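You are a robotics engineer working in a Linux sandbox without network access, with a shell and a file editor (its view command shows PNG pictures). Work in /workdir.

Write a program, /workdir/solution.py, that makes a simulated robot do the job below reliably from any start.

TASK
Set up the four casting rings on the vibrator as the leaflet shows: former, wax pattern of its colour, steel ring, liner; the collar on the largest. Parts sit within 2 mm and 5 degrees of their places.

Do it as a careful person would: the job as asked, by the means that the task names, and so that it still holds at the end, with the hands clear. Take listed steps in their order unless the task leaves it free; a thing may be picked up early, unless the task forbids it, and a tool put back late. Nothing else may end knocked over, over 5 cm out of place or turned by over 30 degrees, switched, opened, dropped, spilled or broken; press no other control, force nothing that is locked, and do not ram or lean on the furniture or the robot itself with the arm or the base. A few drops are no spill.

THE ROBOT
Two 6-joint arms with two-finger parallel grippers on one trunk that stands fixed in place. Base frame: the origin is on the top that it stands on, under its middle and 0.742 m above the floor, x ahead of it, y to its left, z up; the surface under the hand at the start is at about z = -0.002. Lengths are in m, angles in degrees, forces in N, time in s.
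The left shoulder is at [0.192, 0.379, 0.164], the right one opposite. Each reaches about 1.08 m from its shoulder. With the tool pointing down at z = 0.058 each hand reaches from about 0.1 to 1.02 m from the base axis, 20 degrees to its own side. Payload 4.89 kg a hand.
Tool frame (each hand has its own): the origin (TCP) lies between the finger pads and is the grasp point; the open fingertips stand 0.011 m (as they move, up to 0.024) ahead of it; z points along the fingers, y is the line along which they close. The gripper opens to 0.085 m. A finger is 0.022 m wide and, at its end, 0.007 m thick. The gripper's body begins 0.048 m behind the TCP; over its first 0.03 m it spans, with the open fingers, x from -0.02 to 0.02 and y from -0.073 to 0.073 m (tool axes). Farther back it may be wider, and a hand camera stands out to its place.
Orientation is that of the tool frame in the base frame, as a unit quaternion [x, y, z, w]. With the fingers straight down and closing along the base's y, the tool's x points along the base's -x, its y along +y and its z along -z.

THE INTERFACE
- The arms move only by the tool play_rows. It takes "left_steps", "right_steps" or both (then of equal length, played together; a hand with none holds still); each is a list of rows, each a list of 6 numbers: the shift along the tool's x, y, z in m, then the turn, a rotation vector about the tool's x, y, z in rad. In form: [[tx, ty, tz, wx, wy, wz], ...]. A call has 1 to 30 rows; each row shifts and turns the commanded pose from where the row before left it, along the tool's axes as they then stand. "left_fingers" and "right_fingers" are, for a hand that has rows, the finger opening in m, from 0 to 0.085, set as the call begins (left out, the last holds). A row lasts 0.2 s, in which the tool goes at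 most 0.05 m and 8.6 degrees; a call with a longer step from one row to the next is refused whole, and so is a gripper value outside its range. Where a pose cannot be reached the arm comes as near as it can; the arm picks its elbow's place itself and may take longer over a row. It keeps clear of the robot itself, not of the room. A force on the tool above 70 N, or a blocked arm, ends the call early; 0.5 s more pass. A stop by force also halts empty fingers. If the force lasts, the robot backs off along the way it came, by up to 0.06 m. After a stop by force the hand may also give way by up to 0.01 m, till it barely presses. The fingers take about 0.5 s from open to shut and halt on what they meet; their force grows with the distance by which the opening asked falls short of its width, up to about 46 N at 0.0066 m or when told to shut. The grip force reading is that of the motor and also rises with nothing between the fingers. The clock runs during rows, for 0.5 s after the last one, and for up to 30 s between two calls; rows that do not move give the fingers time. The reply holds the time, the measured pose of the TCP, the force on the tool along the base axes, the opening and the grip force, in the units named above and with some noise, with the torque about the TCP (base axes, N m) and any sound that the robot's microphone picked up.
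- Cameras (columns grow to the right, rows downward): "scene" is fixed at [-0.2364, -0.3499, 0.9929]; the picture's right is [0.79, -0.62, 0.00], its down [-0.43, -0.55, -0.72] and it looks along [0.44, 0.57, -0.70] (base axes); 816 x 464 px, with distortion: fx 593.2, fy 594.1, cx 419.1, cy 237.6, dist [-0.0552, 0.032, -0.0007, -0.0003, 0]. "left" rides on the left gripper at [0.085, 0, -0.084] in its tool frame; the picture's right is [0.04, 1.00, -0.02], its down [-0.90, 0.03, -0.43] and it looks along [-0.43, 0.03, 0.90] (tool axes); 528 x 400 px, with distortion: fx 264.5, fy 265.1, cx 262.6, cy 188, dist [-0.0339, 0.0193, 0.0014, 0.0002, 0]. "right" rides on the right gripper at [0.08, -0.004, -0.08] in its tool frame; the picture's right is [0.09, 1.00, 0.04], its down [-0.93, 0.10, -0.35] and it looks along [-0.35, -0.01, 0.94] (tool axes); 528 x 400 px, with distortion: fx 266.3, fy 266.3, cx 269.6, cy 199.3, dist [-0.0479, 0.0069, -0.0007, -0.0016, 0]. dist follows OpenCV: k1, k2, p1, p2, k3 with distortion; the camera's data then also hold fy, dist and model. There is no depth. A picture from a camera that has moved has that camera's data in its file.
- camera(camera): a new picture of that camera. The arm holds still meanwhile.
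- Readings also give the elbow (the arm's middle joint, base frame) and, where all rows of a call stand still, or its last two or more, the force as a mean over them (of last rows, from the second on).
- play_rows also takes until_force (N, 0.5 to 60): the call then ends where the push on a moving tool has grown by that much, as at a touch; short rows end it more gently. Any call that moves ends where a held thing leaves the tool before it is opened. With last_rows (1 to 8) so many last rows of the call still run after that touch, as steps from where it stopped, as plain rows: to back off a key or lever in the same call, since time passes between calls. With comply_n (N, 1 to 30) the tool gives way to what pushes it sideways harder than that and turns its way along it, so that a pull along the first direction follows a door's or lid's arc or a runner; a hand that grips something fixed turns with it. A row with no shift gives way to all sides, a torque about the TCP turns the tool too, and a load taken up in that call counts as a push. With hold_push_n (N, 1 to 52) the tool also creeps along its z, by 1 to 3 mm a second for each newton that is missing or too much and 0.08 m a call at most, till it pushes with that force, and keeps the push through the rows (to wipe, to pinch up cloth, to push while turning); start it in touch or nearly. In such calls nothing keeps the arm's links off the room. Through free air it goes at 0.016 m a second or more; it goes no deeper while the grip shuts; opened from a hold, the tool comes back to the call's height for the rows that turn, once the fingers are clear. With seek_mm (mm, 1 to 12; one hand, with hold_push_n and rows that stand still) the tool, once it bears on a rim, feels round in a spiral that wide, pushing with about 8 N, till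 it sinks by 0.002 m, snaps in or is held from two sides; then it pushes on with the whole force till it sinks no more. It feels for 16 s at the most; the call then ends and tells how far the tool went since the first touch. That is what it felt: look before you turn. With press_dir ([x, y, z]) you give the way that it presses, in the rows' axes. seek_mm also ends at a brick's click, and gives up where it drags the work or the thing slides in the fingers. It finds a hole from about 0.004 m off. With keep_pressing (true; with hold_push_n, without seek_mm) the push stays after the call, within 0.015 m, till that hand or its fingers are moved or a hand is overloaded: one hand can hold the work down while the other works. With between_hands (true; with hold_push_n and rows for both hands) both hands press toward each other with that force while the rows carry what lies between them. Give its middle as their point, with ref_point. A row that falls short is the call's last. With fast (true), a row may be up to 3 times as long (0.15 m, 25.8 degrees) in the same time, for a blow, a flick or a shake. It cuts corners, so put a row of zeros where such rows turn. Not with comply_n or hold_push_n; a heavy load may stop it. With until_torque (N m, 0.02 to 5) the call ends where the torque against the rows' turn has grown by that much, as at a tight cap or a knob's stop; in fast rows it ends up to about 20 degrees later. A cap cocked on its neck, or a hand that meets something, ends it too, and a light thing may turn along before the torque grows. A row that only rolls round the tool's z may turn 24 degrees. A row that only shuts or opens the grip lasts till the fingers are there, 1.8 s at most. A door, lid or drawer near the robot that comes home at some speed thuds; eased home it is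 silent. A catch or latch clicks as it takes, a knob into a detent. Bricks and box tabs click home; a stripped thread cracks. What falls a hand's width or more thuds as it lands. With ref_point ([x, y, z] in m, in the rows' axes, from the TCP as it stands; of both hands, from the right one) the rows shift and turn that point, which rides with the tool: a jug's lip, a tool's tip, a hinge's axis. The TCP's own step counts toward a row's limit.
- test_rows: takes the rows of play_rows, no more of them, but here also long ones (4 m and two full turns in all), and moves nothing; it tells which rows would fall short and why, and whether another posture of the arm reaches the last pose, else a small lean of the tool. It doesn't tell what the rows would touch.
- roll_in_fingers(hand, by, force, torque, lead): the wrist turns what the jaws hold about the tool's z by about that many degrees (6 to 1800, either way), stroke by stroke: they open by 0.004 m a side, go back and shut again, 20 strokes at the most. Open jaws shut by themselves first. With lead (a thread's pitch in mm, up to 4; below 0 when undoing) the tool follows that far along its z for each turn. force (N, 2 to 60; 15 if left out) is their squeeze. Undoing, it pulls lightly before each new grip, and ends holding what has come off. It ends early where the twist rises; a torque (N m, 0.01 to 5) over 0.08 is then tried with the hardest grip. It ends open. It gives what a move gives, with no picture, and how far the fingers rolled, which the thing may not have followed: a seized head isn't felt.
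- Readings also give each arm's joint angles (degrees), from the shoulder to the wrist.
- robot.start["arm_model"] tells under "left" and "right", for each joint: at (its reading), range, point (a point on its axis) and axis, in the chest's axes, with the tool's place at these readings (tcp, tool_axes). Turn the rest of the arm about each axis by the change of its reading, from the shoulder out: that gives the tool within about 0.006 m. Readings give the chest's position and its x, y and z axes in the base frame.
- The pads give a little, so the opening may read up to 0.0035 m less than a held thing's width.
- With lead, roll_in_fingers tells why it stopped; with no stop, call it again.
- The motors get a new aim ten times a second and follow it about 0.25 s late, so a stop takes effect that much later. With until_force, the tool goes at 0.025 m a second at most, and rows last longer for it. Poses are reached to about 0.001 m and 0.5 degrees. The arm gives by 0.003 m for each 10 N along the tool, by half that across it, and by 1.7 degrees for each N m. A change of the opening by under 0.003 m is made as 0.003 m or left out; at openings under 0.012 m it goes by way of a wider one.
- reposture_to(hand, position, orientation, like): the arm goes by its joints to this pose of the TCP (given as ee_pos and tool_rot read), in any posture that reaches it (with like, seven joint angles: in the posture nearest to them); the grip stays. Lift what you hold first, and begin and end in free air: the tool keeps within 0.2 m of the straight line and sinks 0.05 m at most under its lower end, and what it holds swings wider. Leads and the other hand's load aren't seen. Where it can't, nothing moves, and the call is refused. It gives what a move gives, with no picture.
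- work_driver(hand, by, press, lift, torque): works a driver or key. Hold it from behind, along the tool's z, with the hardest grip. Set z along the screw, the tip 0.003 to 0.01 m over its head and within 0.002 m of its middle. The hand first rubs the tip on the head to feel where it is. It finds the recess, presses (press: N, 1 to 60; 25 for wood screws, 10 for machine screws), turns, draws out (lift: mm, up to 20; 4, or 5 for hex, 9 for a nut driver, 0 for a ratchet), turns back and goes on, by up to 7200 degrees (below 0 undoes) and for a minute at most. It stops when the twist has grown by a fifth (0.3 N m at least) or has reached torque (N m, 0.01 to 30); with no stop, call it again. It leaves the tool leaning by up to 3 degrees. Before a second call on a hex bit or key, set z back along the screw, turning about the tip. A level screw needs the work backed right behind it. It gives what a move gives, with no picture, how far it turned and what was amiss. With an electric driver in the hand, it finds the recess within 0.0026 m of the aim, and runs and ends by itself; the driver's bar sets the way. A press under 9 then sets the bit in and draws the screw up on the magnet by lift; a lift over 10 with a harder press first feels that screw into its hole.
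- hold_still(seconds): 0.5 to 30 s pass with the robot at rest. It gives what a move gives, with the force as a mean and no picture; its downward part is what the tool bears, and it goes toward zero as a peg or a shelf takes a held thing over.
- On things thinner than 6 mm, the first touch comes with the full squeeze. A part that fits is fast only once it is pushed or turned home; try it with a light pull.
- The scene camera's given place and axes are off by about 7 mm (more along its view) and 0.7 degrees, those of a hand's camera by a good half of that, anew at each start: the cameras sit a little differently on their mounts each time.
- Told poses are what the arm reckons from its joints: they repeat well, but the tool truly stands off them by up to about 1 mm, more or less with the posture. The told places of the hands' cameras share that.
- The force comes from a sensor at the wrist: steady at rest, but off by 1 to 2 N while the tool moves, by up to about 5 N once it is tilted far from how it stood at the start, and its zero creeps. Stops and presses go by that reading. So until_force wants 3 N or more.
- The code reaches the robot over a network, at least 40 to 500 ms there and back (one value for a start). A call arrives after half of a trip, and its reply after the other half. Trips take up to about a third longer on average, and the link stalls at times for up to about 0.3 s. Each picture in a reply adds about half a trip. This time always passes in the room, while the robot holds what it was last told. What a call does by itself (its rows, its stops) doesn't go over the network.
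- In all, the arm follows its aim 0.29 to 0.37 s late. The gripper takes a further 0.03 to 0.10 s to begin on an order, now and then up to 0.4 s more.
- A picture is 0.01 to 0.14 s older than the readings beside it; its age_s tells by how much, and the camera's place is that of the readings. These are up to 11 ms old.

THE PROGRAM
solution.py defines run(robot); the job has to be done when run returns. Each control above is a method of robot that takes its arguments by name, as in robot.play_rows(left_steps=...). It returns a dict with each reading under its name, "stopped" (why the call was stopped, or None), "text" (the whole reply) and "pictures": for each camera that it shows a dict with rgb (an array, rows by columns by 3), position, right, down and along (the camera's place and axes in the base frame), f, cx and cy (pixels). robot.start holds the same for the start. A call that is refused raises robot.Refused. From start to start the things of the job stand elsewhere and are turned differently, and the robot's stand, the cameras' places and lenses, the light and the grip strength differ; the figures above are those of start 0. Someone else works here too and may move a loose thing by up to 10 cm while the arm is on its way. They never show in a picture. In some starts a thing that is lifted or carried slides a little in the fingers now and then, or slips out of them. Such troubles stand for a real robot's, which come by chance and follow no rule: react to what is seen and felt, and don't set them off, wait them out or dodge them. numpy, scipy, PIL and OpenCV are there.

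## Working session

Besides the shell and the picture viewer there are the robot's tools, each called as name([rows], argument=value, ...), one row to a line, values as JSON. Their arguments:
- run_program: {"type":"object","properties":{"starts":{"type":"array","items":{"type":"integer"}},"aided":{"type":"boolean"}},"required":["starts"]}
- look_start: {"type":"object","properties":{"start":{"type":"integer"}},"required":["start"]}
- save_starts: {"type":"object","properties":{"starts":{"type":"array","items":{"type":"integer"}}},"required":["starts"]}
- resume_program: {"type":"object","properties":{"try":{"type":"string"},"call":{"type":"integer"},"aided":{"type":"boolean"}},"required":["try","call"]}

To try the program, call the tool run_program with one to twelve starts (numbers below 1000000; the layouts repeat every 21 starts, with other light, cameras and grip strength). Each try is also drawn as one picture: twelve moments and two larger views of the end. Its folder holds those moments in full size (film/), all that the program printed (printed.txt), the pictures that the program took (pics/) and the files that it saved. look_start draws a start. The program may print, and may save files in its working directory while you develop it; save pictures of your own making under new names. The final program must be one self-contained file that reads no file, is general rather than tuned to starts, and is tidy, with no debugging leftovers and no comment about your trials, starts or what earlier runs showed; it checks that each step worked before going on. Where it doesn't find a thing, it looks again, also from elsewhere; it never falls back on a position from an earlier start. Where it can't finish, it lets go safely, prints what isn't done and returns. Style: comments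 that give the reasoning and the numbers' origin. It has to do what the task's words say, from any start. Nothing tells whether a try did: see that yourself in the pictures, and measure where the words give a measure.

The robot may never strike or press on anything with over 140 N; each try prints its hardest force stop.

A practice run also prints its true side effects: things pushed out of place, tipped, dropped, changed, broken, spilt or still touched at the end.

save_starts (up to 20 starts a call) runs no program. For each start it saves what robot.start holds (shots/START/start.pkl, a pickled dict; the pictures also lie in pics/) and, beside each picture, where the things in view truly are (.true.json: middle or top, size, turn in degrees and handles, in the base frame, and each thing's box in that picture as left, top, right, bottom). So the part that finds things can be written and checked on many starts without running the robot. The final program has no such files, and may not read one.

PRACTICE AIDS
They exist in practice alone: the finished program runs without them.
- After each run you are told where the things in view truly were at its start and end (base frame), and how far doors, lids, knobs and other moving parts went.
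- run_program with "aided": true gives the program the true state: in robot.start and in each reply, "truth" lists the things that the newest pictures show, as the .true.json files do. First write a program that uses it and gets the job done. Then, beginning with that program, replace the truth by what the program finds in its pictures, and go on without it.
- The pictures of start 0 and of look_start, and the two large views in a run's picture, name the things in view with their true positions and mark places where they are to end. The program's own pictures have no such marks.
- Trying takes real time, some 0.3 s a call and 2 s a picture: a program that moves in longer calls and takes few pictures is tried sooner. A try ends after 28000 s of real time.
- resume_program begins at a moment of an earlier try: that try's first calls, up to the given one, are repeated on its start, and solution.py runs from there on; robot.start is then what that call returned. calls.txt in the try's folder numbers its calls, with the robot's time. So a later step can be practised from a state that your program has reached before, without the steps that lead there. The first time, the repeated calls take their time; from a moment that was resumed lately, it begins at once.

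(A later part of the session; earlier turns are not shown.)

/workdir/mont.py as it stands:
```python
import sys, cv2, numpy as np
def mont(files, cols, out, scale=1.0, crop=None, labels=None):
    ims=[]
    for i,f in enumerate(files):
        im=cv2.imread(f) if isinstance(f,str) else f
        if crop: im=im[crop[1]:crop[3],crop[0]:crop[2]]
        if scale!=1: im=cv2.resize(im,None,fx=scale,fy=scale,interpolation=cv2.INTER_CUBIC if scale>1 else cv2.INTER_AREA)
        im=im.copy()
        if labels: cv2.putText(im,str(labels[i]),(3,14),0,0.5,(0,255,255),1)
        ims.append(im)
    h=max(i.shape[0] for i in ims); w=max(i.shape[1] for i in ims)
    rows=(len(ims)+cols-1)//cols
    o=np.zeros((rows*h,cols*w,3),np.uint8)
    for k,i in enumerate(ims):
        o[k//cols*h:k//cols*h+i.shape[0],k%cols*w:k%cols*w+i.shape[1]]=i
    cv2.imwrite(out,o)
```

```bash
cd /workdir && cut -c1-190 runs/010_start8/out.txt | grep -v "^right\|^chest\|lbow\|^stopped\|joint" | awk '/TRUTH red wax/{c++} c>=4' | grep "TRUTH\|stopped\|^(\|went\|sound" | sed 's/(left hand): the force on the tool changed//; s/TRUTH [a-z]* [a-z]* [a-z]*/T/'; python - <<'EOF'
import pickle,numpy as np
from mont import *
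L=pickle.load(open('runs/010_start8/log.pkl','rb'))
g=lambda l:np.ascontiguousarray(l[2]['pictures'][l[1]]['rgb'][...,::-1])
sel=[(i,l) for i,l in enumerate(L) if l[1]=='left' and ('collar' in l[0] or 'ring' in l[0])]
sel=[s for k,s in enumerate(sel) if k%8 in(3,5,6,7)]
ims=[g(l)[60:320,120:400] for i,l in sel]
sel2=[(i,l) for i,l in enumerate(L) if l[1]=='right' and ('collar' in l[0] or 'liner' in l[0])]
sel2=[sel2[k] for k in (1,3,4,7)]
ims+=[g(l)[120:380,120:400] for i,l in sel2]
mont(ims,4,'tmp/a.png',scale=1.25,labels=[i for i,l in sel+sel2])
EOF
```

```text
T [0.3, -0.1, 0.9] [('red wax patter', [0.386, 0.376], [0.081, 0.115], 0, -97.0)]
left t 91.2 to [0.3858 0.3757 0.1027] err [ 0.53 -0.03  3.9 ] stopped in row 7   [0.3, 0.0, 0.2] 0.0272 0.4
T [0.0, 0.1, 0.3] [('red wax patter', [0.386, 0.376], [0.069, 0.103], 1, -97.0)]
T [0.8, 0.4, 0.8] [('red wax patter', [0.385, 0.376], [0.066, 0.1], 0, -97.0)]
T [-0.1, 0.1, 0.8] [('red wax patter', [0.385, 0.376], [0.066, 0.1], 0, -97.0)]
T [0.5, 0.1, 0.1] [('red wax patter', [0.385, 0.376], [0.066, 0.1], 0, -97.0)]
T [0.3, -0.3, 0.6] [('large casting ', [0.449, 0.194], [-0.006, 0.051], 0, -97.0)]
(0.052, 19.3)
T [0.8, 0.0, 0.8] [('large casting ', [0.449, 0.194], [-0.006, 0.051], 0, -97.0)]
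T [-0.2, 0.0, -1.4] [('large casting ', [0.449, 0.195], [0.147, 0.205], 0, -97.0)]
T [0.2, 0.2, -0.3] [('large casting ', [0.386, 0.377], [0.108, 0.165], 0, -100.0)]
left t 140.9 to [0.3858 0.3757 0.1159] err [ 0.23 -0.13  8.69] stopped in row 19  [0.3, -0.5, 1.2] 0.0516 17.3
T [0.4, -0.2, 0.9] [('large casting ', [0.386, 0.376], [0.061, 0.119], 0, -100.0)]
left t 145.1 to [0.3858 0.3757 0.1139] err [ 0.33 -0.13 10.69] stopped in row 7   [0.2, -0.4, 1.4] 0.0516 17.2
T [0.1, -0.3, 0.9] [('large casting ', [0.386, 0.376], [0.061, 0.118], 0, -100.0)]
T [0.3, -0.2, 0.9] [('large casting ', [0.386, 0.376], [0.061, 0.118], 0, -100.0)]
T [0.6, 0.4, 0.5] [('large casting ', [0.386, 0.376], [0.061, 0.118], 0, -100.0)]
T [0.5, 0.1, 0.7] [('large ring lin', [0.275, 0.208], [-0.006, 0.048], 0, -96.0)]
(0.048, 17.5)
T [0.4, -0.1, 1.4] [('large ring lin', [0.275, 0.208], [-0.006, 0.048], 0, -96.0)]
T [0.5, -0.5, 0.1] [('large ring lin', [0.274, 0.208], [0.139, 0.194], 0, -96.0)]
T [0.3, -0.1, 1.0] [('large ring lin', [0.386, 0.376], [0.12, 0.174], 1, -96.0)]
left t 189.3 to [0.3858 0.3757 0.1226] err [ 0.23 -0.43 16.93] stopped in row 19  [0.6, -0.3, 1.4] 0.048 17.7
T [0.4, -0.5, 1.1] [('large ring lin', [0.386, 0.376], [0.069, 0.124], 1, -96.0)]
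the left tool went since the first touch: [-0.0004, -0.0008, 0.0003]
T [0.5, 3.1, 5.7] [('large ring lin', [0.386, 0.375], [0.07, 0.124], 0, -96.0)]
T [0.3, 0.3, 0.7] [('large ring lin', [0.386, 0.375], [0.061, 0.115], 0, -96.0)]
T [0.3, -0.1, 0.1] [('large ring lin', [0.386, 0.375], [0.061, 0.115], 0, -96.0)]
T [1.1, -0.6, 0.9] [('orange overflo', [0.492, 0.517], [-0.006, 0.017], 0, 172.0)]
(0.0072, 9.4)
T [0.6, -0.3, 2.1] [('orange overflo', [0.491, 0.517], [-0.006, 0.018], 1, 172.0)]
T [0.4, 0.0, 0.3] []
T [0.5, 0.0, 0.5] []
left t 251.8 to [0.3858 0.3487 0.1405] err [-0.17 -0.07  4.5 ] stopped in row 6   [1.1, 0.3, 1.6] 0.0072 9.4
T [0.8, 0.2, 1.2] []
left t 256.4 to [0.3858 0.3487 0.1385] err [0.03 0.03 6.4 ] stopped in row 7   [1.2, 0.4, 1.9] 0.0072 9.0
T [0.7, 0.5, 1.4] []
T [0.7, 0.1, 1.1] []
T [0.4, -0.3, 0.3] []
```

View /workdir/tmp/a.png

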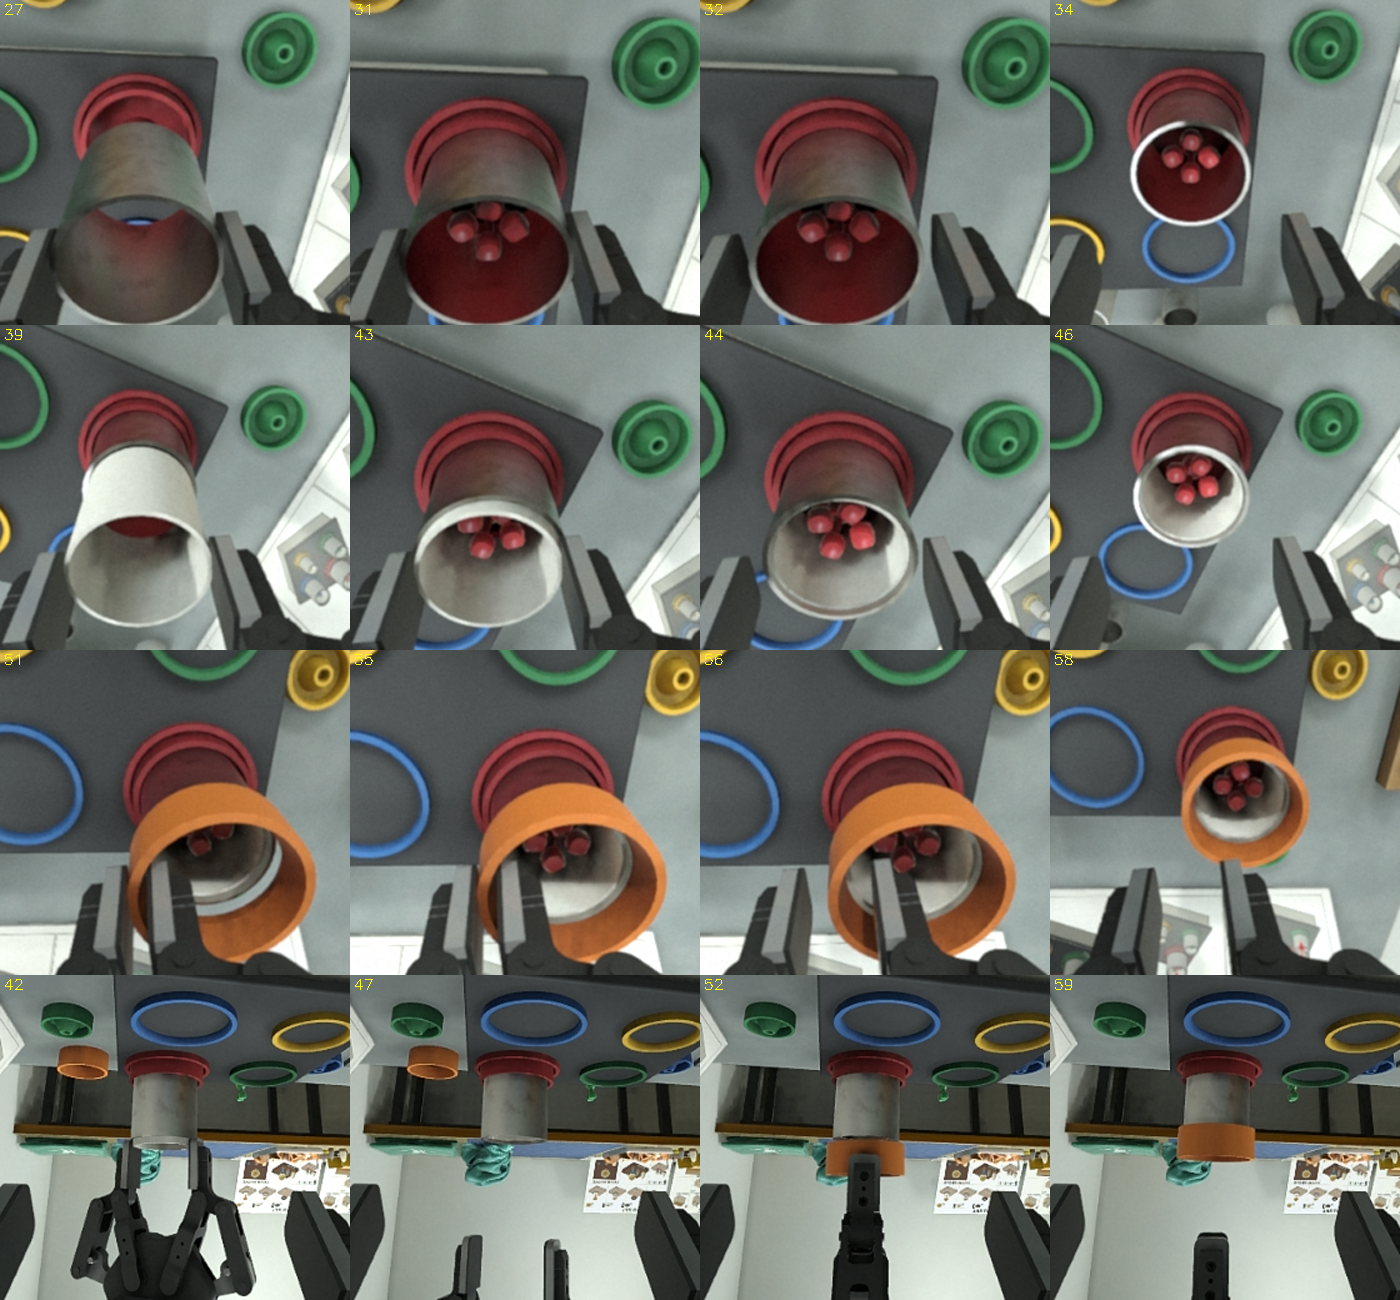

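```bash
cd /workdir
python - <<'EOF'
import pickle,numpy as np,glob,json
from mont import *
ims=[]
for s in (7,0,9):
    L=pickle.load(open(f'runs/007_start{s}/log.pkl','rb'))
    ims+=[cv2.resize(o['pictures'][h]['rgb'][100:250,185:335,::-1],None,fx=2.6,fy=2.6,interpolation=cv2.INTER_CUBIC) for tag,h,o,last in L if h=='right' and 'wax' in tag][1::2][:4]
    if s==7: print([(i,l[0][:8],l[1][0]) for i,l in enumerate(L)])
L=pickle.load(open('runs/008_start8/log.pkl','rb'))
ims=ims[:4]+[cv2.resize(L[i][2]['pictures']['left']['rgb'][170:320,160:310,::-1],None,fx=2.6,fy=2.6,interpolation=cv2.INTER_CUBIC) for i in (0,5,10,15,3,8,13,18)]
mont(ims,4,'tmp/a.png')
A=[pickle.load(open(f'shots/{s}/start.pkl','rb')) for s in (0,5)]
for a in A: print(a['arm_model']['left']['joints'][0] if 'joints' in a['arm_model']['left'] else str(a['arm_model']['left'])[:300])
print(A[0]['pictures']['left'].keys())
EOF
```

```text
[(0, 'aim', 'r'), (1, '', 'l'), (2, 'yellow w', 'l'), (3, 'yellow w', 'l'), (4, 'yellow w', 'l'), (5, 'yellow w', 'l'), (6, 'yellow w', 'r'), (7, 'yellow w', 'r'), (8, 'yellow w', 'l'), (9, 'yellow w', 'l'), (10, 'green wa', 'l'), (11, 'green wa', 'l'), (12, 'green wa', 'l'), (13, 'green wa', 'l'), (14, 'green wa', 'r'), (15, 'green wa', 'r'), (16, 'green wa', 'l'), (17, 'green wa', 'l'), (18, 'blue wax', 'l'), (19, 'blue wax', 'l'), (20, 'blue wax', 'l'), (21, 'blue wax', 'l'), (22, 'blue wax', 'r'), (23, 'blue wax', 'r'), (24, 'blue wax', 'l'), (25, 'blue wax', 'l'), (26, 'red wax ', 'l'), (27, 'red wax ', 'l'), (28, 'red wax ', 'l'), (29, 'red wax ', 'l'), (30, 'red wax ', 'r'), (31, 'red wax ', 'r'), (32, 'red wax ', 'l'), (33, 'red wax ', 'l'), (34, 'orange o', 'l'), (35, 'orange o', 'l'), (36, 'orange o', 'l'), (37, 'orange o', 'l'), (38, 'orange o', 'r'), (39, 'orange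 o', 'r'), (40, 'orange o', 'l'), (41, 'orange o', 'l'), (42, 'red rubb', 'l'), (43, 'red rubb', 'l'), (44, 'red rubb', 'l'), (45, 'red rubb', 'l'), (46, 'red rubb', 'r'), (47, 'red rubb', 'r'), (48, 'red rubb', 'l'), (49, 'red rubb', 'l')]Traceback (most recent call last):
  File "<stdin>", line 5, in <module>
FileNotFoundError: [Errno 2] No such file or directory: 'runs/007_start0/log.pkl'
```

View /workdir/tmp/a.png

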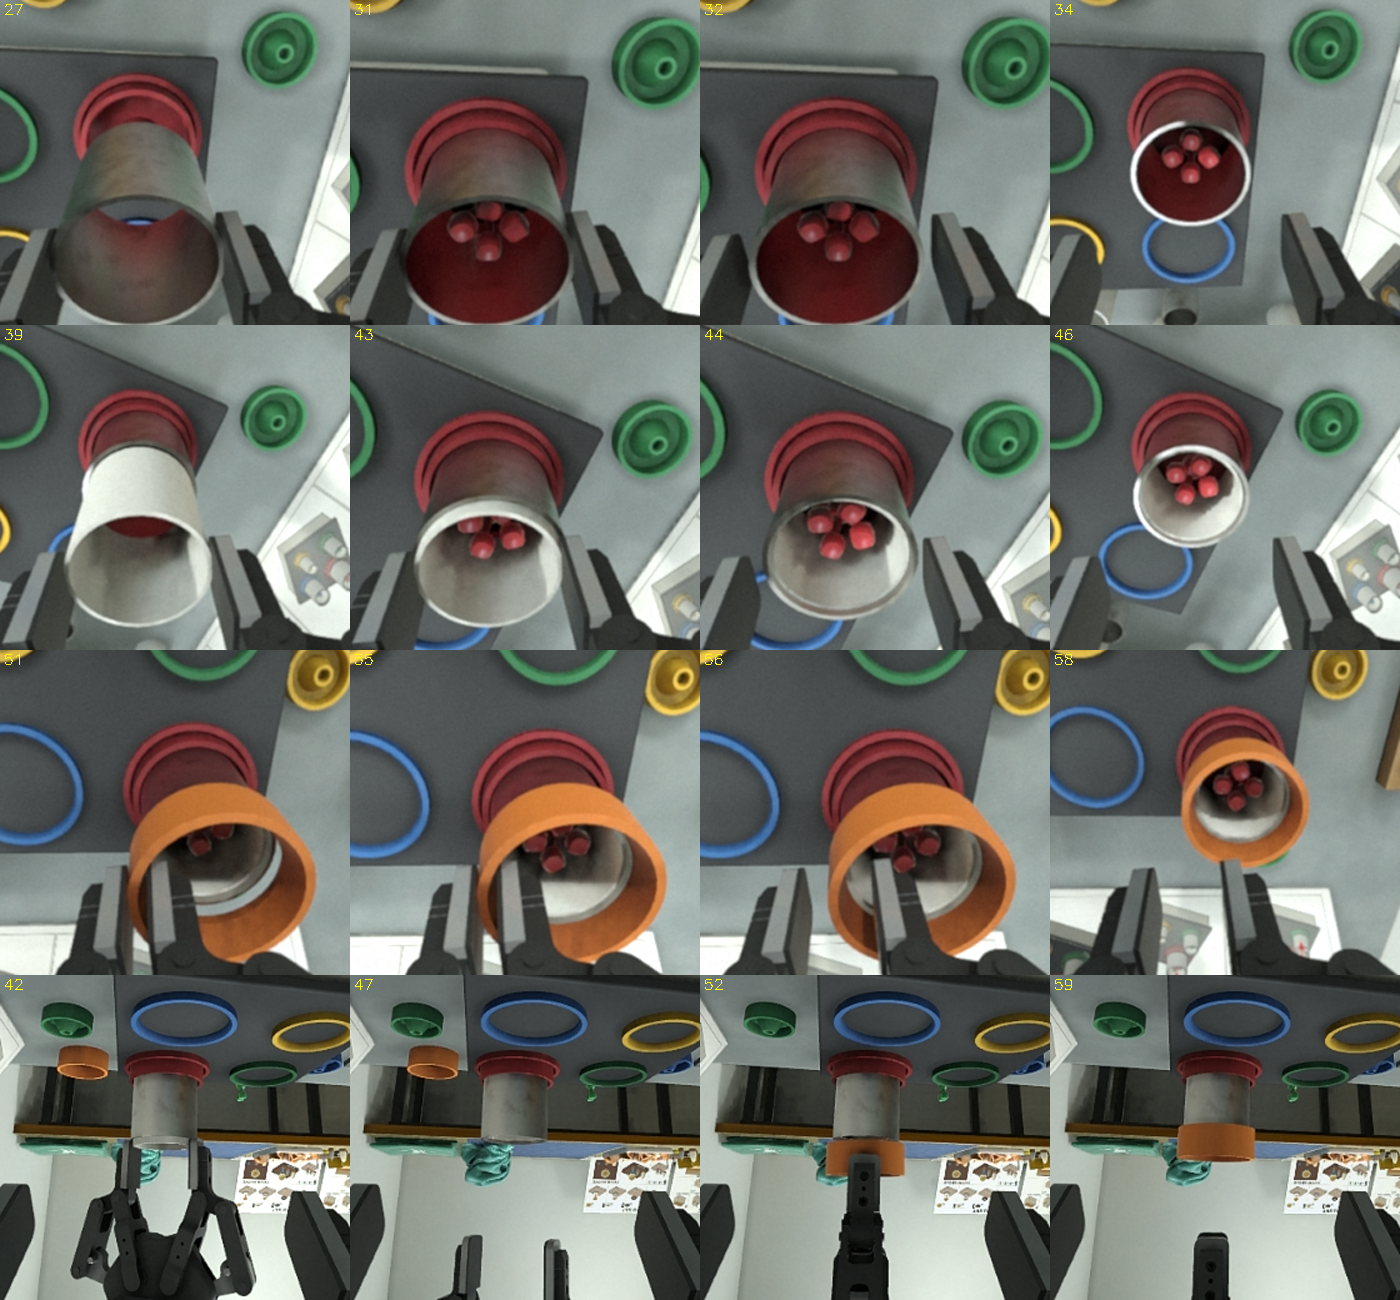

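```bash
cd /workdir && rm tmp/a.png; python - <<'EOF'
import pickle,numpy as np,glob,json
from mont import *
L=pickle.load(open(f'runs/007_start7/log.pkl','rb'))
ims=[cv2.resize(o['pictures'][h]['rgb'][110:240,190:320,::-1],None,fx=2.6,fy=2.6,interpolation=cv2.INTER_CUBIC) for tag,h,o,last in L if h=='right' and 'wax' in tag][1::2][:4]
L=pickle.load(open('runs/008_start8/log.pkl','rb'))
W=[l for l in L if 'wax' in l[0]]
ims+=[cv2.resize(W[i][2]['pictures']['left']['rgb'][180:310,170:300,::-1],None,fx=2.6,fy=2.6,interpolation=cv2.INTER_CUBIC) for i in (3,8,13,18)]
mont(ims,4,'tmp/a.png')
A=[pickle.load(open(f'shots/{s}/start.pkl','rb')) for s in (0,5)]
for a in A: print(str(a['arm_model']['left'])[:250])
print(A[0]['pictures']['left'].keys())
for s in range(21):
    T={}
    for f in glob.glob(f'shots/{s}/pics/*.true.json'):
        j=json.load(open(f)); j=j if isinstance(j,list) else j.get('things',j)
        T.update({t['name']:t for t in j})
    l=T.get('casting ring leaflet'); v=T.get('plaster vibrator'); p=T.get('red wax pattern')
    print(s,l and (l['centre'][:2],l['yaw']),v and (v['centre'][:2],v['yaw']),p and p['yaw'],end=' | ')
EOF
```

```text
{'at': [-72.67, 7.08, 0.0, 84.96, 92.03, 90.02, -72.7], 'range': [[-170.0, 170.0], [-95.0, 112.0], [0.0, 0.0], [2.0, 164.0], [-66.0, 273.0], [-170.0, 170.0], [-175.0, 175.0]], 'point': [[0.06, 0.42, 0.0], [0.1917, 0.3789, 0.0], [0.1917, 0.3789, 0.0],
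{'at': [-75.21, -12.26, 0.0, 114.24, 101.99, 89.96, -75.23], 'range': [[-170.0, 170.0], [-95.0, 112.0], [0.0, 0.0], [2.0, 164.0], [-66.0, 273.0], [-170.0, 170.0], [-175.0, 175.0]], 'point': [[0.06, 0.42, 0.0], [0.1934, 0.3848, 0.0], [0.1934, 0.3848, 
dict_keys(['position', 'right', 'down', 'along', 'f', 'cx', 'cy', 'fy', 'dist', 'model', 'age_s', 'rgb'])
0 None None -98.0 | 1 None None -93.0 | 2 None None None | 3 None None -96.0 | 4 None None -96.0 | 5 None None -97.0 | 6 None None -93.0 | 7 None None -94.0 | 8 None None -97.0 | 9 None None -98.0 | 10 None None -98.0 | 11 None None -92.0 | 12 None None -93.0 | 13 None None -97.0 | 14 None None -98.0 | 15 None None -97.0 | 16 None None -87.0 | 17 None None -92.0 | 18 None None -96.0 | 19 None None -95.0 | 20 None None -98.0 | 
```

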